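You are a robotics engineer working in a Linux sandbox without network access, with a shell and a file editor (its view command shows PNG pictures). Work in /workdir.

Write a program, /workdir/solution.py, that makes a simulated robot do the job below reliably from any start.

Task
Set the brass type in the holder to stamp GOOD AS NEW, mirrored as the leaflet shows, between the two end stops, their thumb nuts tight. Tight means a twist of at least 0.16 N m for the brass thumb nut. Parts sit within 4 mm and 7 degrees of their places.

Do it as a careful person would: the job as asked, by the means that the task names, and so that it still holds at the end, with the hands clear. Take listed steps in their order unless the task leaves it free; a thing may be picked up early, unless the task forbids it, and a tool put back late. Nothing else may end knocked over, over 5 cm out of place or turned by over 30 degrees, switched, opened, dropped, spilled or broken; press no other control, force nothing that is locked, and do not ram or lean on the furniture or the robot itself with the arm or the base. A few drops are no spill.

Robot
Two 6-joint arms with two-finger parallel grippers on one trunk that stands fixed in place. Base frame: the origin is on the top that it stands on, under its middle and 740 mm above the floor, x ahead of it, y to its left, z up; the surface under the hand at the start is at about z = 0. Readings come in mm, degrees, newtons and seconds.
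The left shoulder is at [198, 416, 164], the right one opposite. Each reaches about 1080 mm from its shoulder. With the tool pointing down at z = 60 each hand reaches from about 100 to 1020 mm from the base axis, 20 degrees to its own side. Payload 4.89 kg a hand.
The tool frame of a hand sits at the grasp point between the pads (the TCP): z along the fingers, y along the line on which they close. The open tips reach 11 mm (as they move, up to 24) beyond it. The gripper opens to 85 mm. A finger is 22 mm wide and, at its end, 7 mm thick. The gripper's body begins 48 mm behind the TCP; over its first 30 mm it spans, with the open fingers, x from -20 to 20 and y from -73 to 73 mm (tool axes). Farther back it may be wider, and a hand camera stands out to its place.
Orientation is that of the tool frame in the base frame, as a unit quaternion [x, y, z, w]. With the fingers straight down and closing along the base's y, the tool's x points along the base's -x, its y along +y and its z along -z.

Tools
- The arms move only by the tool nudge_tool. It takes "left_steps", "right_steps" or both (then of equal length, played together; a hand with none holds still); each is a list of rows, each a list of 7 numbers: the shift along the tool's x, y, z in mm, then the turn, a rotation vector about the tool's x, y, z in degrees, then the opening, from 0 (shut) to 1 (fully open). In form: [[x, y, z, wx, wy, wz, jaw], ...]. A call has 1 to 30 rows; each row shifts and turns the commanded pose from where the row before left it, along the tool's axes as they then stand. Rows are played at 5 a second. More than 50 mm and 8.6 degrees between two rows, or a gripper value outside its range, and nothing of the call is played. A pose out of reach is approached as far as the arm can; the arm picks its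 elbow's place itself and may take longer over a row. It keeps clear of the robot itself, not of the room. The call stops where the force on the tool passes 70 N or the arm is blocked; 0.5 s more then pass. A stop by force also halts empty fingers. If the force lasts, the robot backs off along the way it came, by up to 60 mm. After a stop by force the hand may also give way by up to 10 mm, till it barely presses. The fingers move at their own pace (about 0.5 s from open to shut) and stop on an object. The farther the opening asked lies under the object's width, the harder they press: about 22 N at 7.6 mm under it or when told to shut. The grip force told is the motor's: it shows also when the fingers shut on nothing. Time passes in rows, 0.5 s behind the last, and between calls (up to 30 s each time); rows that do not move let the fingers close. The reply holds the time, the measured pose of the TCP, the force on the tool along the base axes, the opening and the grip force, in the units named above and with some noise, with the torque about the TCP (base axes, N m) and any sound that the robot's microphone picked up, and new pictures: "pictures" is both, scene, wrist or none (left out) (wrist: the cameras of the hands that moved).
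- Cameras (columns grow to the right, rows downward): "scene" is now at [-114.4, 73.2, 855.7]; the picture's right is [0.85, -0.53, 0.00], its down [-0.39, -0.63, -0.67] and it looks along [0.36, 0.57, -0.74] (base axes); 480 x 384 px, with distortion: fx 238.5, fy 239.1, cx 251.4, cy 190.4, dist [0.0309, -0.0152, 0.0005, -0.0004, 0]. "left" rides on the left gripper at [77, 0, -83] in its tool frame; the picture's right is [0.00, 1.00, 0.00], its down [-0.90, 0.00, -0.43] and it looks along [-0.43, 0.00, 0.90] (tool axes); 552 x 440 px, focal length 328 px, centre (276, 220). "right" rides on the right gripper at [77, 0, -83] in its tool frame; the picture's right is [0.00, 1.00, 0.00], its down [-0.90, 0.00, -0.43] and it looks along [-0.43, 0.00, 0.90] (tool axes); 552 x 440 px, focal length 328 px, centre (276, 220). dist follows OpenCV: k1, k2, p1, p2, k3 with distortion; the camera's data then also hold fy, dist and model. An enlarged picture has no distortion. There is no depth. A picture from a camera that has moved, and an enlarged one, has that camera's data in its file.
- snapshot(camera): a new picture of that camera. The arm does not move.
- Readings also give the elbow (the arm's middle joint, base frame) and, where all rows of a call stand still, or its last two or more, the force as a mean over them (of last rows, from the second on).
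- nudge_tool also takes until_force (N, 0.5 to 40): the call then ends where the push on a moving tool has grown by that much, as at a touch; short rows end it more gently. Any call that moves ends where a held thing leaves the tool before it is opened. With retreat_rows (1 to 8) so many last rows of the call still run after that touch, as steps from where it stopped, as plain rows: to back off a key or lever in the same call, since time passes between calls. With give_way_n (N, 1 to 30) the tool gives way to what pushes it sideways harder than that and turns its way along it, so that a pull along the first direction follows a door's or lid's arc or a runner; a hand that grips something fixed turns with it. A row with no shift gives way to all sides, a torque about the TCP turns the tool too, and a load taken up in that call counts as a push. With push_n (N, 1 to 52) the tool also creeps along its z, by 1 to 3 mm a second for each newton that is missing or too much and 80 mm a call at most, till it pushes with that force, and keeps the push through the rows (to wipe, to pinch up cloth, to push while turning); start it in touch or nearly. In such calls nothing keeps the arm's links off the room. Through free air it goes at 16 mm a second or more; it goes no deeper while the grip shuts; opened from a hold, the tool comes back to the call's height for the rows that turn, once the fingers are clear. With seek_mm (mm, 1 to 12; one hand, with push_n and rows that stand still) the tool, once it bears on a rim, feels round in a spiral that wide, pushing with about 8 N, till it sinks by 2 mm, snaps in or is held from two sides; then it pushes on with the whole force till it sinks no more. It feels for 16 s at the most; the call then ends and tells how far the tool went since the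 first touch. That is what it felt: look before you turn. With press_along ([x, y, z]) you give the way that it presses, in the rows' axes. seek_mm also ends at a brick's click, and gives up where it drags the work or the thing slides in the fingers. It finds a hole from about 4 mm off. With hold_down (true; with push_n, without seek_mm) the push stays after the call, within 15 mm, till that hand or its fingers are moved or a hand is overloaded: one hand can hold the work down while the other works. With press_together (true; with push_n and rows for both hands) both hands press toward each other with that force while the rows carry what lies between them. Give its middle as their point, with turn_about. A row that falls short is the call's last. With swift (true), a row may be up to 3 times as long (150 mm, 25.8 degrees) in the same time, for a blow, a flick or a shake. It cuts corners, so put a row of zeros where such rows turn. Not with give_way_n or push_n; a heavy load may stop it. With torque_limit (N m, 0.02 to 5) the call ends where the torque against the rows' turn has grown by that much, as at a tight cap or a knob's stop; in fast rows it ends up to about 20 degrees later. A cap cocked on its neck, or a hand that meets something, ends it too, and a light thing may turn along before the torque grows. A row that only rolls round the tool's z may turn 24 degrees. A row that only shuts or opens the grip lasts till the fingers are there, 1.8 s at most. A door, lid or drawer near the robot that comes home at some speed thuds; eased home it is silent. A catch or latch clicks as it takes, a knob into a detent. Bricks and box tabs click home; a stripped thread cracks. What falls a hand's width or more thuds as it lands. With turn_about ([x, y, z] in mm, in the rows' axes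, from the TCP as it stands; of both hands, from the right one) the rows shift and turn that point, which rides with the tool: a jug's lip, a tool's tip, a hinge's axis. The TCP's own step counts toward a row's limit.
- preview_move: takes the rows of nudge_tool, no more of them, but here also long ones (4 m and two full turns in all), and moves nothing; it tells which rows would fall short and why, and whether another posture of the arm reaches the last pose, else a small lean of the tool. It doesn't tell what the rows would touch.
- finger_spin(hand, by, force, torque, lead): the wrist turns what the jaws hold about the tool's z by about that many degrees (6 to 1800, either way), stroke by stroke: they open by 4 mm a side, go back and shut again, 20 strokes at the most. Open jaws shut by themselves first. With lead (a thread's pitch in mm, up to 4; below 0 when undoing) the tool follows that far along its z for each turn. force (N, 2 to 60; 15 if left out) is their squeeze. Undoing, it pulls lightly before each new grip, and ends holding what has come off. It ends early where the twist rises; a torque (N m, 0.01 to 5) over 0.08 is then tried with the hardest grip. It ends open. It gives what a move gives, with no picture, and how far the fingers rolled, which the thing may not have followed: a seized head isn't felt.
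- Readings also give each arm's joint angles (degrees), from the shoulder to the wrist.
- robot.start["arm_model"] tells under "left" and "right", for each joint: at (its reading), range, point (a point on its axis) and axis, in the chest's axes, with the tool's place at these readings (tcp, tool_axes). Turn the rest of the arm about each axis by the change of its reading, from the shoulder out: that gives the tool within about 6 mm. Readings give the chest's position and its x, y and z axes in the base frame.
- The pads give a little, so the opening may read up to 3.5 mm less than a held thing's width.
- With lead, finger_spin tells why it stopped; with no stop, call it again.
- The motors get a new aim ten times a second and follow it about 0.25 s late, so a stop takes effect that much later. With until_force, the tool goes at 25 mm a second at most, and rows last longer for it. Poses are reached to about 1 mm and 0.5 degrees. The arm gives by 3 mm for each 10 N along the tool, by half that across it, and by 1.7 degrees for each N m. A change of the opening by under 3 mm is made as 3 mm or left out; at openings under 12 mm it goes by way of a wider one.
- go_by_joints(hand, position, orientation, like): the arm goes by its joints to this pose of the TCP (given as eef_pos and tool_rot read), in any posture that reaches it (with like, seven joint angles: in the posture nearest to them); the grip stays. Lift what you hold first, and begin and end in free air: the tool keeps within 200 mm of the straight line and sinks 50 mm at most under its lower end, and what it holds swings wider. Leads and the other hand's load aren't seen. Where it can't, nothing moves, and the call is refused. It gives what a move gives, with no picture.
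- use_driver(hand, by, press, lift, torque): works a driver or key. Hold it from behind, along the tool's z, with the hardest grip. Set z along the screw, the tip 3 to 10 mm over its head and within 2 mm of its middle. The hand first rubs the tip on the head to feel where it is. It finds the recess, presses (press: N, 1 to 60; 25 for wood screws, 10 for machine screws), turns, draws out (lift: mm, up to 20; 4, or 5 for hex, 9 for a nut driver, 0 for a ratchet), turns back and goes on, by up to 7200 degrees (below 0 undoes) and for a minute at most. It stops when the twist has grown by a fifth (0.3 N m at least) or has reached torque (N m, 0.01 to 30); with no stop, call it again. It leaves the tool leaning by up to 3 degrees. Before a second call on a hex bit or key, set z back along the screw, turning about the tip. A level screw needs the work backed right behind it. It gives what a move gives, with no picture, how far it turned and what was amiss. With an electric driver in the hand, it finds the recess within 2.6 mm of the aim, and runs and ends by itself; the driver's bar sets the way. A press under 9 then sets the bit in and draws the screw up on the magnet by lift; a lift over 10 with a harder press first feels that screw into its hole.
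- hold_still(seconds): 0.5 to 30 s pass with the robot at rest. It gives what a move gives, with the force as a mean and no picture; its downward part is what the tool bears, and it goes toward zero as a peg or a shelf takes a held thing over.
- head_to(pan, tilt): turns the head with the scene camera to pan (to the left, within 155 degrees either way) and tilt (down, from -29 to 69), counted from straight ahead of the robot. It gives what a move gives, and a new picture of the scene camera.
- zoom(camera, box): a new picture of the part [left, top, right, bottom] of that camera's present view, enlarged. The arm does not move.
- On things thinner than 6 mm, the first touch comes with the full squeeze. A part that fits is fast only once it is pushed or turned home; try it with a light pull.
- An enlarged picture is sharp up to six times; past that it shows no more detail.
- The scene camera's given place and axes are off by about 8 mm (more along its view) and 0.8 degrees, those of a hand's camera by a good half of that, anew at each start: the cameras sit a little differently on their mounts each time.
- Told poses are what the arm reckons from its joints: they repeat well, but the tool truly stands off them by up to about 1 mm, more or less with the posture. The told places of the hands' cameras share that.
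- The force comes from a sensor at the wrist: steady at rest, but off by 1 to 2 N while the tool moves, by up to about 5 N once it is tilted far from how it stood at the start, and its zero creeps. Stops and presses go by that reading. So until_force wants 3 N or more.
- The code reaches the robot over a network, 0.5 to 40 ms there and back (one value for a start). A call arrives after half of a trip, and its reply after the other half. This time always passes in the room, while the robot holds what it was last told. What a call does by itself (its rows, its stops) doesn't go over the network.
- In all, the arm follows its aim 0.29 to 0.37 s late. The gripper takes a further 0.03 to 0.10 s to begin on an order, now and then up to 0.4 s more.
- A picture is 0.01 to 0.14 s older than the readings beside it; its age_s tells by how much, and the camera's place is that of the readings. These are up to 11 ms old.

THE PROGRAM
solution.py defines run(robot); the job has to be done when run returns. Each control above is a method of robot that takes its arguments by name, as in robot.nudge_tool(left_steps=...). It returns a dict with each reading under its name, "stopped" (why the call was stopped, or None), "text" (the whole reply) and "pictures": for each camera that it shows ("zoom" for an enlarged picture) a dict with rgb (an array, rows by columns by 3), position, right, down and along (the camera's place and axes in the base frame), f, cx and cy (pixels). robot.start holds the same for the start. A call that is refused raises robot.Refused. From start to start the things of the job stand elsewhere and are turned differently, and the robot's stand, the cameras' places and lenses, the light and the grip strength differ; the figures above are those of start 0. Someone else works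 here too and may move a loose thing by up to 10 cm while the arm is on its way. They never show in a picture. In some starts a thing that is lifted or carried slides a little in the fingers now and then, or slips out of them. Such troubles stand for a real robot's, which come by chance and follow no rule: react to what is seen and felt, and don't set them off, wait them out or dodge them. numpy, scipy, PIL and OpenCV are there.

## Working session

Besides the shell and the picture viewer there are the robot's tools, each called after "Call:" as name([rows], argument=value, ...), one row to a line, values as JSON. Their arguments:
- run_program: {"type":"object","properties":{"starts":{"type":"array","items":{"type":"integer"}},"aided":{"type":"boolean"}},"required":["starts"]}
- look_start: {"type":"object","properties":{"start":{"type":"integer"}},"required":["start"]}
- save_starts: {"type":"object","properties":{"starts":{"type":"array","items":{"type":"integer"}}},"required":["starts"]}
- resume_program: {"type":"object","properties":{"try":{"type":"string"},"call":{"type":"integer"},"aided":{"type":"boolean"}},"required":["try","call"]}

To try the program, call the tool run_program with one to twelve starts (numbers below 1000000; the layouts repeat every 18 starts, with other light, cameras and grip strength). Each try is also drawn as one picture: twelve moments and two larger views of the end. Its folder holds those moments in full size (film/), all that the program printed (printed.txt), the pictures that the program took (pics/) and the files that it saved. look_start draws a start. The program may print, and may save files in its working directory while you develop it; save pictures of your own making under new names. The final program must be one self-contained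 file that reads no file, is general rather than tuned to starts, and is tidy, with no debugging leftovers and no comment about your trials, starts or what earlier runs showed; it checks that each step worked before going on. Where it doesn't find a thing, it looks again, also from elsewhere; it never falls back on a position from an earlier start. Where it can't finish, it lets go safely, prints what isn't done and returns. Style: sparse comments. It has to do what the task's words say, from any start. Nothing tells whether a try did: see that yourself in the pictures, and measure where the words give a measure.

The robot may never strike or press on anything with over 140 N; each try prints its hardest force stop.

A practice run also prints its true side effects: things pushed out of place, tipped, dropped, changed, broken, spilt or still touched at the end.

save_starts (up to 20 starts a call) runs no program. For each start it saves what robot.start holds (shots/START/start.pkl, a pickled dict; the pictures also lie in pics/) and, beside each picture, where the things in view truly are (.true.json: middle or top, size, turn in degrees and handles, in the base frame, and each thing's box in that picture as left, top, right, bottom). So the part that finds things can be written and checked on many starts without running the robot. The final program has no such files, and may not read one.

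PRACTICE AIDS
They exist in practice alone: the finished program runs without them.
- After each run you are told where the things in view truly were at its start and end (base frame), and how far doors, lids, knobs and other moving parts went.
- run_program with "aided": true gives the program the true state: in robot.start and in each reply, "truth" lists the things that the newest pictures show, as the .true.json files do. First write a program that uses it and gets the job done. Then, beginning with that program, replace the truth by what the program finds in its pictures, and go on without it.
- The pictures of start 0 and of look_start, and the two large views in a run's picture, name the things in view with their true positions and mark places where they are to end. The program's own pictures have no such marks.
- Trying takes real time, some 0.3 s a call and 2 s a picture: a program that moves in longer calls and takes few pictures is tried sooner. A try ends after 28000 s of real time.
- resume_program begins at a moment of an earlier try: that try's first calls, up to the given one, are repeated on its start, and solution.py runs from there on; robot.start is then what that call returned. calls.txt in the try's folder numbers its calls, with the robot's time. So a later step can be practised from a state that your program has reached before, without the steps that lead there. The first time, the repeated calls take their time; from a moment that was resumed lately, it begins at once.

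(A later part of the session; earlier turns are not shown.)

```bash
cd /workdir/dev; cat src/f_search.py src/g_plan.py src/h_bench.py
```

```text
# ---------------------------------------------------------------- parts that have fallen

CUBE_TURNS = Rotation.create_group("O").as_matrix()


def covered(view, hulls):
    mask = np.zeros((HEIGHT, WIDTH), np.uint8)
    for corners in hulls:
        if (view.camera().inv()(corners)[:, 2] > 10).all():
            cv2.fillConvexPoly(mask, outline(view.project(corners)), 1)
    return mask > 0


def evidence(view, kind, holder, others):
    """For each pixel from -1 to 1: whether it has the colour of such a part."""
    if kind == "stop":
        value = np.where(view.yellow < 0.3, np.clip((4.0 - view.light) / 0.3, -1, 1), -1)
    else:
        wood = view.yellow[(view.yellow > 0.3) & (view.yellow < 0.56) & (view.light > 4.3)]
        level = np.median(wood) + 0.08 if len(wood) > 0.12 * WIDTH * HEIGHT else 0.36
        value = np.clip((view.yellow - level) / 0.07, -1, 1)
        if kind in LETTERS:
            plate = covered(view, [Box(holder * Pose([0, y, 4]), [76, 52, 8]).corners() for y in range(-127, 130, 51)])
            value = np.where(view.light < 3.8, np.maximum(value, np.where(plate, 0.1, 0.7)), value)
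    known = covered(view, [part.pose(part.hull()) for part in others]) | (view.gripper > 0)
    value = np.where(known, 0, value).astype(np.float32)
    value[[0, -1]] = value[:, [0, -1]] = -0.3
    return cv2.GaussianBlur(value, (0, 0), 3)


def rough_poses(views, kind, point, holder, others):
    """Poses near the point in which the part best covers the pixels of its colour in all the views."""
    rng = np.random.default_rng(0)
    points, normals = facets(kind)
    images = [evidence(view, kind, holder, others) for view in views]
    p, R = point + rng.normal(0, 12, (3000, 3)), Rotation.random(3000, rng).as_matrix()
    for spread in (6, 5, 4, 3, 2.5, 2, 1.5, 1.2, 1, 0.7, 0.5):
        there, outward = p[:, None] + points @ R.transpose(0, 2, 1), normals @ R.transpose(0, 2, 1)
        score = -30 * np.maximum(-there[..., 2].min(1), 0) - 10 * np.maximum(np.linalg.norm(p - point, axis=1) - 20, 0)
        for view, image in zip(views, images):
            way = view.camera().p - p
            area = np.maximum(np.einsum("nkj,nj->nk", outward, way / np.linalg.norm(way, axis=1, keepdims=True)), 0)
            u, v = np.moveaxis(np.clip(view.project(there).round(), 0, [WIDTH - 1, HEIGHT - 1]).astype(int), -1, 0)
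            score += (area * image[v, u]).sum(1)
        best = np.argsort(-score)[:200]
        kept = p[best], R[best]
        p = np.vstack([kept[0], np.repeat(kept[0], 6, 0) + rng.normal(0, spread, (1200, 3))])
        R = np.vstack([kept[1], Rotation.from_rotvec(rng.normal(0, spread / 14, (1200, 3))).as_matrix() @ np.repeat(kept[1], 6, 0)])
    poses = []
    for pose in map(Pose, *kept):
        if len(poses) < 3 and all(abs(q.R.T @ pose.R).max(0).min() < 0.96 for q in poses):
            poses.append(pose)
    return poses


def fitted_freely(part, views, boxes):
    about = Pose(part.pose.p)
    local = about.inv() * part.pose
    sights = [(view, part.edges(view, boxes), lambda x: (about * small_move(x) * local, None)) for view in views]
    x, _ = fit_edges(sights, np.zeros(6), [3, 3, 3, 12, 12, 12], (3, 2, 1.5, 1))
    part = part.moved(about * small_move(x) * local)
    scores = [part.fitted(view, (1, 1, 0.5, 0, 0, 0), (1, 0.7), boxes=boxes).score for view in views]
    part.score = 0.7 * np.mean(scores) + 0.3 * min(scores)
    return part


def locate(views, kind, point, holder, others):
    """The part of that kind near the point, in any attitude, from views round it."""
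    boxes = holder_boxes(holder) + [part.box for part in others]
    body = Pose(-UP * RELIEF / 2 * (kind in LETTERS))
    size = SIZES[kind] - UP * RELIEF * (kind in LETTERS)
    turns = [R for R in CUBE_TURNS if abs(abs(R) @ size - size).max() < 4.1][:1 if kind == "nut" else None]
    poses = [pose * body * Pose(R=R) * body.inv() for pose in rough_poses(views, kind, point, holder, others) for R in turns]
    return max((fitted_freely(Part(kind, pose), views, boxes) for pose in poses), key=lambda part: part.score)


# ---------------------------------------------------------------- planning

LINE = ["G", "O", "O", "D", "space", "A", "S", "space", "N", "E", "W"]
TIP_HEIGHTS = {"stop": 5.8, "nut": 2.6}
RIM_Z = 12.0


def leaflet_steps():
    """Each part with its place in the holder, in the leaflet's order."""
    def end(s):
        return [Part("stop", Pose([0, s * (STUD_Y + HOLE_Y), FLOOR_Z + 5.5], rz(90 + 90 * s))),
                Part("nut", Pose([0, s * STUD_Y, FLOOR_Z + 16.5]))]

    line, y = [], 0.4 - LINE_END
    for kind in LINE:
        _, width, height = SIZES[kind]
        line.append(Part(kind, Pose([0, y + width / 2, FLOOR_Z + height / 2])))
        y += width + 0.15
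    return end(-1) + line + end(1)


def tool_at(tips, R, width):
    return Pose(tips - R[:, 2] * tip_reach(width), R)


def room(tool, opening, points):
    """The least distance between the gripper and the points."""
    points = tool.inv()(points)
    points = points[np.linalg.norm(points + [0, 0, 80], axis=1) < 150]
    return min(float(box.distance(points).min(initial=50)) for box in gripper_boxes(opening))


def lowest(tool, opening):
    return min(tool(box.corners())[:, 2].min() for box in finger_boxes(opening))


def clears_leaflet(holder, tool, width):
    """The leaflet leans back from a line behind the holder."""
    inverse = holder.inv()
    corners = inverse(tool(np.vstack([box.corners() for box in gripper_boxes(width + 10)])))
    return (corners[:, 0] - 0.7 * corners[:, 2]).max() < max(165, inverse(tool([0, 0, 24]))[0] + 24)


def above(pose):
    return pose.at_height(max(pose.p[2] + 20, CARRY_Z))


class Grip:
    """One way to take a part: the tool's pose, the part's width between the pads, and the opening to come with."""

    def __init__(self, part, pick, width, opening):
        self.part, self.pick, self.width, self.opening = part, pick, width, opening

    @property
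    def held(self):
        return self.part.moved(self.pick.inv() * self.part.pose)


class Plan:
    """A grip, the hand for it, and where it puts the part: in its place (final) or on the bench."""

    def __init__(self, hand, grip, drop, final):
        (self.arm, self.flipped), self.grip, self.drop, self.final = hand, grip, drop, final


def standing_tilt(held):
    """The tool's tilt that stands the held part on a face, and how many quarter turns it then still lacks."""
    options = []
    for up in np.vstack([held.pose.R.T, -held.pose.R.T]):
        tilt = float(np.degrees(np.arctan2(up[0], -up[2])))
        if abs(up[1]) < 0.5 and -32 < tilt < 67:
            options.append((held.moved(Pose(R=tool_axes(0, tilt) @ held.pose.R)).turns_to_go, abs(tilt), tilt))
    turns, _, tilt = min(options, default=(3, 0, 0.0))
    return tilt, turns


class Planner:
    def __init__(self, bench):
        self.bench = bench
        self.barred = []

    def hands(self):
        """The arms and postures, the present one first."""
        right, left = self.bench.arms
        hands = [(right, False), (left, False), (left, True)]
        return sorted(hands, key=lambda hand: hand != (self.bench.arm, self.bench.arm.flipped))

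    def bar(self, arm, pose):
        self.barred.append(((arm, arm.flipped), pose))

    def reaches(self, hand, pose):
        if any(h == hand and norm(p.p - pose.p) < 12 and np.trace(p.R.T @ pose.R) > 2.95 for h, p in self.barred):
            return False
        arm, flipped = hand
        nearest = 190 if flipped else np.interp(pose.p[2], [25, 50, 100], [245, 221, 190])
        if norm(pose([0, 0, -60])[:2] - arm.base) < nearest:
            return False
        return all(arm.joints(p, flipped) is not None for p in (pose, above(pose)))

    def grip(self, part, pick, width, points):
        """The grip, if the fingers get round the part."""
        if clears_leaflet(self.bench.holder, pick, width) and room(pick, width, points) > 0.5:
            for side in (6, 4.5, 3):
                if all(room(pick.shifted(UP * z), width + 2 * side, points) > side / 2 for z in (0, 10)):
                    return Grip(part, pick, width, width + 2 * side)
        return None

    def cost(self, plan):
        pick, now = plan.grip.pick, plan.arm.pose
        yaw = yaw_tilt(pick.R)[0]
        there = norm(now.p[:2] - pick.p[:2]) < 25 and abs(wrap(yaw_tilt(now.R)[0] - yaw)) < 16
        wrist = max(abs(plan.arm.joints(p, plan.flipped)[5]) for p in (pick, plan.drop))
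        return -200 * there - 15 * (plan.grip.opening - plan.grip.width) + wrist / 2 + abs(wrap(yaw - 180)) / 3

    def direct(self, part, place, hand):
        """Plans that take the part straight to its place."""
        width, points = part.size[0], self.bench.obstacles(part)
        tips = vec(0, 0, TIP_HEIGHTS.get(part.kind, RIM_Z) - part.size[2] / 2)
        if part.kind in LINE:
            tips[1] = 12.5 - part.size[1] / 2
        plans = []
        for pose, yaw in itertools.product(part.twins(), (270,) if part.kind == "nut" else (270, 90)):
            if pose.R[2, 2] < LEVEL:
                continue
            pose = Pose([*pose.p[:2], part.ground + part.size[2] / 2], rz(pose.yaw))
            tool = tool_at(tips, tool_axes(yaw), width)
            grip = self.reaches(hand, pose * tool) and self.grip(part.moved(pose), pose * tool, width, points)
            goals = [self.bench.holder * place.pose * Pose(R=rz(a)) * tool
                     for a in ((0, 180, -90, 90) if part.kind == "nut" else (0,))]
            drop = grip and next((goal for goal in goals if self.reaches(hand, goal)), None)
            if drop:
                plans.append(Plan(hand, grip, drop, True))
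        return sorted(plans, key=self.cost)

    def ways_to_grip(self, part):
        """Tool axes and widths for any attitude of the part, those that bring it nearest to upright first."""
        ways = []
        for pose in part.twins()[:6] if part.kind == "nut" else [part.pose]:
            for across, s, tilt in itertools.product(range(3), (1, -1), (0, -25, 20)):
                closing = s * pose.R[:, across]
                if abs(closing[2]) < 0.62:
                    R = tool_axes(heading(closing) + 90) @ turn([-np.degrees(np.arcsin(closing[2])), 0, 0]) @ turn([0, tilt, 0])
                    end_tilt, turns = standing_tilt(part.moved(Pose(R=R.T @ pose.R)))
                    rank = 100 * turns + abs(tilt) + 60 * abs(closing[2]) + 30 * (part.size[across] > 30)
                    ways.append((rank, part.moved(pose), R, part.size[across], end_tilt, turns))
        return sorted(ways, key=lambda way: way[0])

    def grip_with(self, part, R, width, end_tilt, points):
        """The fullest grip with these tool axes that keeps the fingers off the ground, here and where it is put down."""
        face = (part.box.skin(2) - part.pose.p) @ R
        face = face[face[:, 1] > width / 2 - 0.6]
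        end = Pose(R=tool_axes(0, end_tilt) @ R.T) * Pose(-part.pose.p)
        options = []
        for x, z in grid(np.arange(-12, 12.1, 2), np.arange(-6, 9.1, 1.5)):
            pick = tool_at(part.pose.p + R @ [x, 0, z], R, width)
            covered = 4 * ((abs(face[:, 0] - x) < 11) & (face[:, 2] < z)).sum()
            low = lowest(pick, width + 12)
            if covered > 90 and low > part.ground + (5 if part.ground == BOARD_Z else 1.5):
                if lowest(end * pick, width) > end(part.box.corners())[:, 2].min() + 1.5:
                    options.append((min(covered, 200) + 60 * (low > RIM_Z + 0.5) - abs(x), pick))
        options.sort(key=lambda option: -option[0])
        return next(filter(None, (self.grip(part, pick, width, points) for _, pick in options[:40])), None)

    def grips(self, part, hand, most_turns=3):
        points = self.bench.obstacles(part)
        for _, twin, R, width, end_tilt, turns in self.ways_to_grip(part):
            if turns <= most_turns and self.reaches(hand, tool_at(part.pose.p, R, width)):
                grip = self.grip_with(twin, R, width, end_tilt, points)
                if grip and self.reaches(hand, grip.pick):
                    yield grip

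    def detours(self, part, place, hand):
        """Plans that stand the part on a free spot of the bench, turned over if it needs that."""
        for grip in self.grips(part, hand):
            drop = self.free_drop(hand, grip.held, place)
            if drop:
                yield Plan(hand, grip, drop, False)

    def free_drop(self, hand, held, place=None):
        """A pose of the tool that stands the held part on a free spot, from where it can go on to its place."""
        tilt, turns = standing_tilt(held)
        for spot in self.bench.free_spots():
            points = self.bench.obstacles(held.moved(Pose(spot)))
            for yaw in (270, 90, 180, 225, 135, 315, 45, 0):
                tool = Pose(R=tool_axes(yaw, tilt))
                part = held.moved(tool * held.pose)
                shift = spot + UP * part.height / 2 - part.pose.p
                tool, part = tool.shifted(shift), part.moved(part.pose.shifted(shift)).settled()
                if self.reaches(hand, tool) and clears_leaflet(self.bench.holder, tool, 25) and room(tool, 40, points) > 8:
                    if place is None or any(next(self.grips(part, h, turns - 1), None) if turns
                                            else self.direct(part, place, h) for h in self.hands()):
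                        return tool
        return None

    def plan(self, parts, place):
        """The best plan for one of the parts, and that part."""
        for way, hand, part in itertools.product((self.direct, self.detours), self.hands(), parts):
            for plan in way(part, place, hand):
                return plan, part
        raise Failed(f"no hand gets at the {place.kind} at {parts[0].pose.p.round()}")


# ---------------------------------------------------------------- what is known of the bench


STATIONS = [(-30, 0), (-30, -250), (110, -250), (110, 0), (110, 250), (-30, 250)]
FAR_STATIONS = [(40, 420), (40, 125), (40, -125), (40, -420), (-130, -150), (-130, 150)]


def overhead(x, y, z=400):
    return looking_at(vec(x, y, 0), 180, z, tilt=20, slant=20)


class Bench:
    def __init__(self, robot):
        self.arms = [Arm(robot, side) for side in ("right", "left")]
        self.holder = None
        self.parts, self.placed, self.views = [], [], []

    def use(self, arm, flipped=False):
        """Puts the other arm out of the way and makes this one ready."""
        for other in self.arms:
            if other is not arm and not other.parked:
                other.park()
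        self.arm = arm
        fresh = arm.parked
        arm.unpark()
        if fresh and self.holder:
            x, y, _ = self.holder.p
            arm.travel(overhead(max(x, 320), min(y, 250) if arm.side == "right" else max(y, 200)), HIGH_Z)
            if not arm.calibrated:
                calibrate(arm)
        arm.set_wrist(flipped)

    def look_from(self, pose):
        """Takes whichever arm can reach the pose there. Says whether one could."""
        for arm in sorted(self.arms, key=lambda a: a is not self.arm):
            if arm.joints(pose) is not None:
                self.use(arm)
                path = arm.find_path(pose, level=pose.p[2])
                if path:
                    arm.jaw = 1.0
                    arm.follow(path)
                    return True
        return False

    def find_holder(self):
        for x, y in itertools.product((290, 380), (150, 550, 350, -150, 800)):
            if self.look_from(overhead(x, y, 450)):
                if not self.arm.calibrated:
                    calibrate(self.arm)
                    self.look_from(overhead(x, y, 450))
                self.holder = spot_holder(self.arm.snap())
                if self.holder and self.measure_holder():
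                    return
        raise Failed("the holder was not found")

    def measure_holder(self):
        self.holder = self.holder.at_height(0)
        if not self.look_from(overhead(*self.holder([30, 0, 0])[:2], 330)):
            return False
        self.holder = spot_holder(self.arm.snap()) or self.holder
        sights = []
        for s in (-1, 1):
            view = self.arm.zoom_on(self.holder([0, s * 100, 20]), 130)
            edges = in_sight(view, holder_edges(), self.holder, holder_boxes(self.holder))
            sights.append((view, edges, lambda x: (adjusted(self.holder, x), None)))
        x, share = fit_edges(sights, np.zeros(4), [4, 4, 3, 1], (2, 1.5, 1, 0.7))
        self.holder = adjusted(self.holder, x).at_height(0)
        return share > 0.45

    def set_parts(self):
        return [place.moved(self.holder * place.pose) for place in self.placed]

    def on_holder(self, point, margin=0):
        x, y, _ = self.holder.inv()(point)
        return abs(x) < 36 + margin and abs(y) < HOLDER_END + margin

    def notice(self, view, expected=()):
        """Takes the loose parts in the picture into the list, and strikes those that have gone."""
        self.views = self.views[-60:] + [view]
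        settled = self.set_parts() + [p for p in self.parts if p.fallen]
        found = [p for p in find_parts(view, self.holder, expected) if abs(self.holder.inv()(p.pose.p)[0]) < 320
                 and view.inside(p.pose.p, margin=12) and all(apart(p, q) > 11 for q in settled)]
        eye = view.camera().p
        for old in [p for p in self.parts if not p.fallen]:
            new = min(found, key=lambda p: apart(p, old), default=None)
            if new and apart(new, old) < 12:
                same = new.kind == old.kind and apart(new, old) < 5
                if same:
                    new.eyes = old.eyes
                if new.score < old.score - 0.15:
                    found.remove(new)
                    if same:
                        old.seen_from(eye)
                else:
                    self.parts.remove(old)
            elif view.shows(old.box.corners(6)).all():
                old.score -= 0.35
                if old.score < 0.3:
                    self.parts.remove(old)
        for new in found:
            new.seen_from(eye)
        self.parts += found
        return found

    def add(self, part):
        """Takes in a part of which there is no doubt."""
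        part.eyes, part.score = [UP, -UP], 1.0
        part.fallen = not part.upright or self.on_holder(part.pose.p)
        self.parts = [p for p in self.parts if apart(p, part) > 12] + [part]
        return part

    def candidates(self, kind):
        """The likeliest first. A part far back counts only once two views agree: the leaflet shows parts too."""
        sure = [p for p in self.parts if p.kind == kind and (p.fallen or not self.on_holder(p.pose.p))
                and (len(p.eyes) > 1 or self.holder.inv()(p.pose.p)[0] < 150)]
        return sorted(sure, key=lambda p: -min(p.score, 0.75) - 0.3 * min(len(p.eyes), 2) - p.fallen)

    def look_over(self, station):
        views = []
        if self.look_from(overhead(*self.holder([*station, 0])[:2])):
            views = [self.arm.zoom(uv, 1.75) for uv in itertools.product((158, 394), (126, 270))]
        for view in views:
            self.notice(view)
        return views

    def survey(self, wanted, stations):
        for station in stations:
            if all(sum(len(p.eyes) > 1 for p in self.candidates(kind)) >= wanted.count(kind) for kind in wanted):
                return
            self.look_over(station)

    def look_round(self, kind, point):
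        """The part of that kind near the point, seen from all sides, or None."""
        views = []
        for yaw in (270, 180, 90, 0, 225, 135):
            pose = Pose(point * [1, 1, 0] + rz(yaw) @ [40, 0, max(point[2], 25) + 85], tool_axes(yaw))
            if len(views) < 4 and clears_leaflet(self.holder, pose, 75) and self.look_from(pose):
                views.append(self.arm.zoom_on(point, 110))
        if len(views) < 2:
            return None
        others = [p for p in self.parts if 18 < norm(p.pose.p - point) < 90 and len(p.eyes) > 1] + self.set_parts()
        part = locate(views, kind, point, self.holder, others)
        rivals = {"space", "nut"} - {kind} if kind != "stop" else ()
        least = max([0.35] + [score for score in (locate(views, k, point, self.holder, others).score for k in rivals)
                              if score > 0.6])
        return part if part.score > least else None

    def search(self, kind, near):
        """Finds a part that has fallen or gone missing, first round the place where it last was."""
        known, tried = [p for p in self.parts if len(p.eyes) > 1] + self.set_parts(), []
        x, y, _ = self.holder.inv()(near)
        for stations in ([(np.clip(x, -80, 110), y + side) for side in (-50, 50)], STATIONS, FAR_STATIONS):
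            spots = [view.on_plane(uv.mean(0), 35 if self.on_holder(view.on_plane(uv.mean(0), 35)) else 14)
                     for station in stations for view in self.look_over(station)
                     for uv, kinds in patches(view) if (kind == "stop") == ("stop" in kinds)]
            new = [p for p in self.parts if p.kind == kind and p.score > 0.55 and all(apart(p, q) > 10 for q in known)]
            plain = [p for p in new if p.upright and len(p.eyes) > 1 and not self.on_holder(p.pose.p, 12)]
            if plain:
                return self.add(max(plain, key=lambda p: p.score))
            spots = [s for s in spots if sum(norm(s - t) < 12 for t in spots) > 1 and self.holder.inv()(s)[0] < 220]
            spots.sort(key=lambda s: norm(s - near) + 250 * any(p.box.distance(s) < 7 for p in known))
            guess = [vec(*near[:2], 35)] * self.on_holder(near, 20)
            spots = [p.pose.p for p in new] + spots[:1] + guess + spots[1:]
            for _ in range(4):
                spot = next((s for s in spots if all(norm(s - t) > 22 for t in tried)), None)
                if spot is not None:
                    tried.append(spot)
                    part = self.look_round(kind, spot)
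                    if part and all(norm(part.pose.p - p.pose.p) > 8 for p in self.set_parts()):
                        return self.add(part)
        return None

    def obstacles(self, part):
        """Points on everything round that part which the gripper has to keep off."""
        others = [p for p in self.parts if p is not part and 11 < apart(p, part) < 280] + self.set_parts()
        points = [p.box.skin(3) for p in others] + [self.holder(holder_skin())]
        for base in [arm.base for arm in self.arms] + [vec(0, 0)]:
            points += [Edges().circle([*base, z], 84, 40).points for z in range(0, 241, 15)]
        return np.vstack(points)

    def lane(self, start, goal):
        """Points that lead beside the holder, so that nothing is carried along above it."""
        a, b = self.holder.inv()([start, goal])
        x = 62 * np.sign(b[0] if abs(b[0]) > 40 else a[0] + 0.01)
        via = [[x, np.clip(a[1], -175, 175), 0]] * bool(abs(a[1]) > 160 and a[0] / x < 1) + [[x, b[1], 0]] * bool(abs(b[0]) <= 40)
        return self.holder(via) if via else ()

    def bare(self, spot):
        """Whether the latest picture of the spot shows nothing but the bench."""
        disc = spot + np.vstack([Edges().circle([0, 0, 0], r, r).points for r in (6, 12, 18, 24, 30)])
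        for view in self.views[::-1]:
            if view.shows(disc).all():
                light, yellow = (sample(view.blurred(c, 2), view.project(disc)) for c in ("light", "yellow"))
                return light.min() > 4.45 and abs(yellow).max() < 0.17
        return False

    def free_spots(self):
        spots = sorted(grid(np.r_[-130:-79:25, 80:131:25], np.r_[-200:201:25], [0]), key=lambda s: norm(s - [40, 0, 0]))
        for spot in self.holder(spots):
            if all(norm(p.pose.p[:2] - spot[:2]) > 38 + p.size.max() / 2 for p in self.parts) and self.bare(spot):
                yield spot
```

```bash
cd /workdir/dev; cat src/i_job.py dbg.py
```

```text
# ---------------------------------------------------------------- the job

NUT_PITCH, NUT_TORQUE = 1.0, 0.25


class Job:
    def __init__(self, robot):
        self.robot = robot
        self.bench = Bench(robot)
        self.planner = Planner(self.bench)
        self.steps = leaflet_steps()
        self.holders = {}
        self.held, self.grip_width = None, 0.0
        self.lost_at = None

    @property
    def arm(self):
        return self.bench.arm

    @property
    def holder(self):
        """The holder as the present arm and posture last saw it."""
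        return self.holders.get((self.arm.side, self.arm.flipped), self.bench.holder)

    def choose(self, kind):
        """The parts of that kind that are surest."""
        bench = self.bench
        if self.lost_at is not None:
            near, self.lost_at = self.lost_at, None
            bench.search(kind, near)
        if not bench.candidates(kind):
            bench.survey([kind], STATIONS + FAR_STATIONS)
        if not bench.candidates(kind) and not bench.search(kind, bench.holder.p):
            raise Failed(f"no {kind} was found")
        first, *rest = bench.candidates(kind)
        return [first] + [p for p in rest[:1] if len(p.eyes) > 1 and p.score > 0.6 and not first.fallen]

    def hiding(self, part):
        near = [p for p in self.bench.set_parts() if apart(p, part) < 80]
        return holder_boxes(self.holder) + [Box(p.pose, p.size - 0.5) for p in near]

    def look_at(self, part):
        """The part as it is seen now from above it, or None."""
        bench = self.bench
        bench.parts.remove(part)
        if part.fallen:
            seen = part.fitted(self.arm.zoom_on(part.pose.p, 80), (3, 3, 0.5, 0, 0, 5), boxes=self.hiding(part))
            if seen.score > 0.3:
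                return bench.add(seen)
        for span in () if part.fallen else (105, 330):
            found = bench.notice(self.arm.zoom_on(part.pose.p, span), [part])
            found = [p for p in found if p.kind == part.kind and p.score > 0.5]
            if found:
                seen = min(found, key=lambda p: apart(p, part))
                seen.eyes = seen.eyes + part.eyes
                return seen
        if len(part.eyes) > 1:
            self.lost_at = part.pose.p
        return None

    def way_to(self, plan):
        """The path to above the part, if the robot allows the whole plan."""
        arm, pick = self.arm, plan.grip.pick
        if abs(arm.width - plan.grip.opening) > 4:
            arm.set_opening(plan.grip.opening)
        path = arm.find_path(above(pick), then=[pick])
        onward = path and arm.path(plan.drop, start=above(pick))
        if onward and arm.allows(path + onward):
            return path
        self.planner.bar(arm, plan.drop if path else pick)
        return None

    def approach(self, place):
        """Brings a hand above a part for the place. Returns the plan and the part, or None when it has to plan anew."""
        plan, part = self.planner.plan(self.choose(place.kind), place)
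        self.bench.use(plan.arm, plan.flipped)
        arm, path = self.arm, self.way_to(plan)
        if not path:
            return None
        arm.follow(path)
        part = self.look_at(part)
        if part is None:
            return None
        plan, part = self.planner.plan([part], place)
        there = arm.pose.inv() * above(plan.grip.pick)
        if (plan.arm, plan.flipped) != (arm, arm.flipped) or norm(there.p) > 20 or np.trace(there.R) < 2.6:
            return None
        return (plan, part) if self.way_to(plan) else None

    def take(self, grip):
        arm, part, pick = self.arm, grip.part, grip.pick
        arm.jaw = grip.opening / 85
        arm.move(pick.shifted(UP * (part.height + 6)))
        seen = part.fitted(arm.zoom_on(part.pose.p, 60), (2, 2, 0.6, 0, 0, 3), boxes=self.hiding(part))
        if seen.score < 0.25:
            raise Failed(f"the {part.kind} has been moved")
        shift = (seen.pose.p - part.pose.p) * [1, 1, 0]
        pick = pick.shifted(shift)
        if norm(shift) > 1:
            arm.move(pick.shifted(UP * (part.height + 3)), settle=1)
        touched = arm.move(pick, step=5, until_force=6)
        if not touched and norm(arm.pose.p - pick.p) > 1.3:
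            touched = arm.move(pick, until_force=6)
        if touched or norm(arm.pose.p - pick.p) > 1.8:
            self.planner.bar(arm, pick)
            raise Failed(f"the fingers do not get round the {part.kind}")
        arm.set_opening(0)
        if not grip.width - 4 < arm.width < grip.width + 1.5:
            arm.set_opening(max(grip.opening, arm.width + 6))
            raise Failed(f"the grip on the {part.kind} is wrong")
        self.held = part.moved(Pose(arm.pose.inv()(part.pose.p + shift) * [1, 0, 1], grip.held.pose.R))
        self.grip_width = arm.width

    def carry(self, motion, *args, **options):
        """Makes a motion and checks that the part is still in the fingers."""
        try:
            return motion(*args, **options)
        finally:
            if self.held and self.arm.width < self.grip_width - 3:
                kind, self.lost_at, self.held = self.held.kind, self.arm.pose(self.held.pose.p), None
                raise Failed(f"the {kind} slipped out of the fingers")

    def carry_to(self, goal):
        self.carry(self.arm.travel, goal, via=self.bench.lane(self.arm.pose.p, goal.p))

    def release(self):
        self.held = None
        self.arm.set_opening(self.grip_width + 9)

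    def put_down(self, drop, place=None):
        """Stands the held part on the bench, once a new picture shows the spot free."""
        arm, held = self.arm, self.held
        for _ in range(6):
            if drop is None:
                break
            yaw, spot = yaw_tilt(drop.R)[0], drop(held.pose.p) * [1, 1, 0]
            lookout = Pose(spot + rz(yaw) @ [-30, 0, CARRY_Z + 5], tool_axes(yaw))
            if arm.find_path(lookout, then=[drop]):
                self.carry_to(lookout)
                view = arm.snap()
                view.held = [held.box]
                self.bench.notice(view)
                if self.bench.bare(spot):
                    self.carry(arm.travel, drop.shifted(UP * 12))
                    self.carry(arm.move, drop.shifted(-UP * 5), step=1.2, until_force=4)
                    self.bench.add(held.moved(arm.pose * held.pose).settled())
                    self.release()
                    arm.move(above(arm.pose))
                    return
            self.planner.bar(arm, drop)
            drop = self.planner.free_drop((arm, arm.flipped), held, place)
        raise Failed(f"there is no free spot for the {held.kind}")

    def refit_holder(self, view, hiding):
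        holder = self.holder
        boxes = holder_boxes(holder) + hiding + [Box(holder * p.pose, p.size) for p in self.bench.placed]
        edges = in_sight(view, holder_edges(), holder, boxes)
        across = np.arange(-5, 5.1, 0.5)
        shift = across[edge_score(view, edges, holder, across[:, None] * holder.R[:, 0], 0.5).argmax()]
        sight = (view, edges, lambda x: (adjusted(holder, x), None))
        x, share = fit_edges([sight], vec(shift, 0, 0, 0), [2, 1.5, 0.7, 0.4], (2.5, 1.8, 1.2, 0.8, 0.6))
        if share < 0.35:
            raise Failed("the holder is not clearly seen")
        self.holders[self.arm.side, self.arm.flipped] = adjusted(holder, x).at_height(0)

    def refit_held(self, view):
        """Allows for the part having slid in the fingers."""
        part = self.held.moved(view.tool * self.held.pose)
        seen = part.fitted(view, (2.5, 0.3, 1.5, 0.3, 5, 0.5), frame=view.tool.R)
        if seen.score < 0.45:
            starts = [part.moved(part.pose.shifted(view.tool.R @ s)) for s in grid([-3, 0, 3], [0], [0, 3, 6])]
            fits = [p.fitted(view, (2.5, 0.3, 1.5, 0.3, 8, 0.5), frame=view.tool.R) for p in starts]
            seen = max(fits + [seen], key=lambda p: p.score)
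        if seen.score < 0.3:
            raise Failed(f"the {part.kind} is not clearly seen in the fingers")
        self.held = seen.moved(view.tool.inv() * seen.pose)
        return seen

    def aim(self, place, drop):
        """Looks at the held part and the holder together. Returns the tool's pose that sets it, and where it looked."""
        arm = self.arm
        inward = drop.R[:, 0] @ (self.holder([0, np.sign(place.pose.p[1]) * STUD_Y, 0]) - drop.p)
        lookout = drop.shifted(UP * 34 - drop.R[:, 0] * (0 if place.kind in LINE else 28 - inward))
        if not arm.find_path(lookout):
            lookout = drop.shifted(UP * 34)
        if norm(arm.pose.p[:2] - lookout.p[:2]) > 50:
            self.carry_to(lookout)
        else:
            self.carry(arm.travel, lookout)
        view = arm.zoom_on(arm.pose([12, 0, 35]), 95)
        seen = self.refit_held(view)
        self.refit_holder(view, [seen.box])
        goal = self.holder * place.pose
        goal = goal * Pose(R=rz(90 * round(wrap(seen.pose.yaw - goal.yaw) / 90)))
        return goal * self.held.pose.inv(), lookout

    def lower(self, tool, rise):
        """Brings the part from that far above the pose down until it bears. Returns how much too high it stands."""
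        arm, held = self.arm, self.held
        if room(tool, self.grip_width - 3, self.bench.obstacles(held.moved(tool * held.pose))) < -0.5:
            raise Failed(f"the {held.kind} sits askew in the fingers")
        self.carry(arm.move, tool.shifted(UP * (rise + 8)), settle=1)
        self.carry(arm.move, tool.shifted(UP * (rise + 2)))
        if rise < 10 or not self.carry(arm.move, tool.shifted(UP * 2.5), step=2, settle=1, until_force=11):
            self.carry(arm.move, tool.shifted(-UP * 4), step=0.8, until_force=4)
        return arm.pose.p[2] - tool.p[2]

    def seek(self):
        self.carry(self.arm.play, [self.arm.pose], push_n=9, seek_mm=3)

    def set_block(self, place, drop):
        arm = self.arm
        for attempt in range(3):
            tool, lookout = self.aim(place, drop)
            along = self.holder.R[:, 1]
            gap = 2.5 + attempt if place.kind in LINE else 0.3 * np.sign(place.pose.p[1])
            if self.lower(tool.shifted(along * gap), 23) > 2.5 and place.kind == "stop":
                self.seek()
            if arm.pose.p[2] < tool.p[2] + 2.5:
                break
        else:
            raise Failed(f"the {place.kind} does not go down into its place")
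        if place.kind in LINE:
            self.carry(arm.move, tool.shifted(-0.6 * along).at_height(arm.pose.p[2] + 0.5), step=1, until_force=4)
        self.release()
        arm.move(arm.pose.shifted(UP * 25), settle=0)
        self.check(place, lookout)

    def set_nut(self, place, drop):
        tool, lookout = self.aim(place, drop)
        if self.lower(tool.shifted(UP * 6), 6) > 3:
            self.seek()
        self.tighten(place, lookout)

    def tighten(self, place, lookout):
        arm, tight = self.arm, False
        self.held = None
        for _ in range(5):
            stopped = arm.read(self.robot.finger_spin(hand=arm.side, by=1800, force=20, torque=NUT_TORQUE,
                                                      lead=NUT_PITCH))["stopped"]
            if stopped:
                tight = "rose to the torque" in stopped
                break
        arm.set_opening(33)
        arm.move(arm.pose.shifted(UP * 25), settle=0)
        self.check(place, lookout)
        if not tight:
            self.bench.add(place.moved(self.holder * place.pose))
            raise Failed("the nut is not tight yet")

    def seated(self, place, view):
        part = place.moved(self.holder * place.pose)
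        others = [Box(self.holder * p.pose, p.size - 0.5) for p in self.bench.placed if p is not place]
        seen = part.fitted(view, (1, 3, 1, 0, 0, 3), frame=self.holder.R, boxes=others + holder_boxes(self.holder))
        return seen.score > 0.35 and self.in_place(seen, place)

    def in_place(self, part, place):
        offs = [(self.holder * place.pose).inv() * pose for pose in part.twins()]
        most = 20 if place.kind == "nut" else 5
        return any(norm(off.p) < 2.8 and off.R[2, 2] > LEVEL and abs(off.yaw) < most for off in offs)

    def check(self, place, lookout):
        arm, point = self.arm, self.holder(place.pose.p)
        arm.jaw = 33 / 85
        arm.travel(lookout)
        if not self.seated(place, arm.zoom_on(point, 80)):
            found = self.bench.look_round(place.kind, point)
            if found is None:
                self.lost_at = point
            elif not self.in_place(found, place):
                self.bench.add(found)
            else:
                return
            raise Failed(f"the {place.kind} is not in its place")

    def attempt(self, place):
        """One go at the step. Says whether the part is then in its place."""
        plan, part = self.approach(place) or (None, None)
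        if plan is None:
            return False
        self.take(plan.grip)
        self.bench.parts.remove(part)
        if plan.final and place.kind == "nut" and norm((self.holder(place.pose.p) - part.pose.p)[:2]) < 3:
            self.tighten(place, above(self.arm.pose))
            return True
        self.carry(self.arm.move, above(self.arm.pose))
        if plan.final:
            (self.set_nut if place.kind == "nut" else self.set_block)(place, plan.drop)
        else:
            self.put_down(plan.drop, place)
        return plan.final

    def free_hand(self):
        """Lifts the hand clear, and stands what it holds on the bench."""
        arm = self.arm
        self.carry(arm.rise, CARRY_Z)
        if self.held:
            self.put_down(self.planner.free_drop((arm, arm.flipped), self.held))

    def do_step(self, place):
        troubles = 0
        for _ in range(60):
            try:
                self.free_hand()
                if self.attempt(place):
                    return
            except (Failed, self.robot.Refused) as trouble:
                print(trouble)
                troubles += 1
                if troubles % 4 == 0:
                    self.planner.barred.clear()
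                if troubles > 13:
                    break
        raise Failed(f"the {place.kind} could not be set")

    def inspect(self):
        """Looks along the finished line. Returns the places whose parts are not seen in them."""
        unseen = list(self.steps)
        for y, x in itertools.product((70, -70), (0, 30)):
            if any(p.pose.p[1] * y >= 0 for p in unseen) and self.bench.look_from(overhead(*self.holder([x, y, 0])[:2], 260)):
                for view in (self.arm.zoom_on(self.holder([0, y + s, 40]), 90) for s in (-40, 40)):
                    self.refit_holder(view, [])
                    unseen = [p for p in unseen if not self.seated(p, view)]
        return unseen

    def work(self):
        bench = self.bench
        for arm in bench.arms:
            arm.rise(HIGH_Z)
        bench.find_holder()
        bench.survey([p.kind for p in self.steps], STATIONS)
        for place in self.steps:
            self.do_step(place)
            bench.placed.append(place)
            self.planner.barred.clear()
        for place in self.inspect():
            print(f"the last look does not show the {place.kind} in its place")

    def give_up(self, trouble):
        print(f"{trouble}; not set:", ", ".join(p.kind for p in self.steps if p not in self.bench.placed) or "nothing")
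        for _ in range(3):
            try:
                self.free_hand()
                break
            except (Failed, self.robot.Refused) as more:
                print(more)
        if self.held:
            self.arm.move(self.arm.pose.at_height(15), step=3, until_force=5)
            self.release()
        self.arm.rise(CARRY_Z + 50)


def run(robot):
    job = Job(robot)
    try:
        job.work()
    except (Failed, robot.Refused) as trouble:
        job.give_up(trouble)


import pickle, time, traceback, sys
VIEWS=[]; LOG=open('log.txt','w'); NOW={'t':0,'step':''}
def log(*a):
    print('%4.0f'%NOW['t'],*[np.round(x,1) if isinstance(x,(np.ndarray,float)) else x for x in a],file=LOG,flush=True)
def desc(p): return '%s(%.1f,%.1f,%.1f|%.0f h%.0f s%.2f)'%(p.kind,*p.pose.p,p.pose.yaw,p.height,p.score) if p else 'None'
def pdesc(p): return '(%.1f,%.1f,%.1f|%.0f,%.1f)'%(*p.p,*yaw_tilt(p.R))
_vi=View.__init__
def vi(self,picture,arm):
    _vi(self,picture,arm); f=sys._getframe(1); names=[]
    while f: names.append(f.f_code.co_name); f=f.f_back
    tag=next((n for n in names if n in('calibrate','measure_holder','find_holder','look_over','look_at','take','put_down','aim','check','look_round','inspect')),names[2])
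    self.n=len(VIEWS)
    VIEWS.append(dict(jpg=cv2.imencode('.png',self.raw)[1],position=self.told.p,right=self.told.R[:,0],down=self.told.R[:,1],along=self.told.R[:,2],f=self.f,cx=self.centre[0]+.5,cy=self.centre[1]+.5,side=arm.side,w=self.opening,tag=tag,mount=arm.mount_error.copy(),white=arm.white.copy(),step=NOW['step'],t=NOW['t'],truth=NOW.get('truth')))
View.__init__=vi
_read=Arm.read
def read(self,reply):
    NOW['t']=reply['t']
    if reply.get('stopped') and 'as much as was asked' not in reply['stopped']: log('STOP',reply['stopped'][:200])
    for k in reply:
        if 'sound' in k and reply[k]: log('SOUND',reply[k])
    return _read(self,reply)
Arm.read=read
def hook(owner,name,after):
    f=owner[name] if isinstance(owner,dict) else getattr(owner,name)
    def g(*a,**k):
        try: r=f(*a,**k)
        except Failed as e:
            if not getattr(e,'told',0): log('FAILED',name,e); e.told=1
            raise
        after(r,*a,**k); return r
    if isinstance(owner,dict): owner[name]=g
    else: setattr(owner,name,g)
def pd(p): return (p.kind,p.pose.p.copy(),p.pose.R.copy(),p.score)
def tagview(v,**k): VIEWS[v.n].update(k)
hook(globals(),'fit_mount',lambda r,v:log('mount',v[0].arm.side,np.round(r[0],2).tolist(),round(r[1],2)))
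hook(globals(),'find_parts',lambda r,v,h,*a:tagview(v,found=[pd(p) for p in r],holder=(h.p,h.R),expected=[pd(p) for p in a[0]] if a else []))
hook(Bench,'measure_holder',lambda r,s:log('holder',r,s.holder.p,s.holder.yaw))
hook(Bench,'survey',lambda r,s,w,st: log('survey',*[desc(p)+'%d'%len(p.eyes) for p in s.parts]))
hook(Arm,'park',lambda r,s:log('parked',s.side))
hook(Planner,'bar',lambda r,s,a,p:log('bar',a.side,pdesc(p)))
hook(Planner,'plan',lambda r,s,*a:log('plan',r[0].arm.side,'F'*r[0].flipped,pdesc(r[0].grip.pick),r[0].grip.opening,'->',pdesc(r[0].drop),'' if r[0].final else 'DETOUR'))
hook(Job,'look_at',lambda r,s,p:log('look v%d'%(len(VIEWS)-1),desc(p),'->',desc(r)))
hook(Job,'take',lambda r,s,p:(log('took v%d'%(len(VIEWS)-1),s.grip_width,s.held.pose.p,'s%.2f'%NOW['fit'].score,NOW['x'][:3]),VIEWS[-1].update(found=[pd(NOW['fit'])])))
hook(Job,'lower',lambda r,s,t,h:log('lower',r,s.arm.pose.p-t.p,s.arm.force))
hook(Job,'release',lambda r,s:log('released',pdesc(s.arm.pose)))
hook(Job,'refit_holder',lambda r,s,v,h:(log('holder v%d'%v.n,s.holder.p,round(s.holder.yaw,2),'share %.2f'%NOW['share'],NOW['x']),tagview(v,holder=(s.holder.p,s.holder.R))))
hook(Job,'refit_held',lambda r,s,v:(log('held',s.held.pose.p,'s%.2f'%r.score,NOW['x']),tagview(v,found=[pd(r)])))
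hook(Job,'seated',lambda r,s,p,v:((r or VIEWS[v.n]['tag']=='check') and log('check v%d'%v.n,r,desc(NOW['fit']),NOW['x']),tagview(v,found=VIEWS[v.n].get('found',[])+[pd(NOW['fit'])],holder=(s.holder.p,s.holder.R))))
hook(globals(),'locate',lambda r,vs,k,p,h,o:(log('locate v%d-%d'%(vs[0].n,vs[-1].n),p,desc(r),'tilt %.0f'%np.degrees(np.arccos(np.clip(r.pose.R[2,2],-1,1)))),[tagview(v,found=VIEWS[v.n].get('found') or [pd(r)],holder=(h.p,h.R),p=p,others=[pd(q) for q in o]) for v in vs]))
hook(Bench,'search',lambda r,s,k,n:log('search',k,n,'->',desc(r)))
hook(Job,'seek',lambda r,s:log('seek',s.arm.pose.p))
hook(globals(),'fit_edges',lambda r,*a:NOW.update(share=r[1],x=r[0]))
hook(Part,'fitted',lambda r,*a,**k:NOW.update(fit=r))
hook(Arm,'move',lambda r,s,g,*a,**k:(g.p[2]<85 and 'M' in FLAGS) and log('   move',np.round(s.pose.p-g.p,1).tolist(),round(g.p[2],1),bool(r),s.force))
FLAGS=''
SLIP=0.0
_rows=Arm.rows
RNG=np.random.default_rng(5)
def rows(self,poses):
    r=_rows(self,poses); job=NOW.get('job')
    if SLIP and job and job.held and sys._getframe(1).f_code.co_name=='play':
        for i,(row,p) in enumerate(zip(r,poses)):
            if p.p[2]>80 and RNG.random()<SLIP*(norm(row[:3])+3)/100:
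                for q in r[i:i+2]: q[6]=0.5
                del r[i+2:]; r+=[[0,0,0,0,0,0,0]]*5; log('FORCED DROP',p.p); break
    return r
Arm.rows=rows
_do=Job.do_step
def do(self,place):
    NOW['job']=self; NOW['step']='%d%s'%(self.steps.index(place),place.kind); log('== step',NOW['step']); return _do(self,place)
Job.do_step=do
_print=print
def print(*a,**k):
    if 'file' in k: return _print(*a,**k)
    log('PRINT',*a)
_run=run
def run(robot):
    t=time.time()
    try: _run(robot)
    except BaseException: _print(traceback.format_exc()[-100:]); log(traceback.format_exc())
    finally: pickle.dump(VIEWS,open('views.pkl','wb')); log('end real',time.time()-t,len(VIEWS))
```

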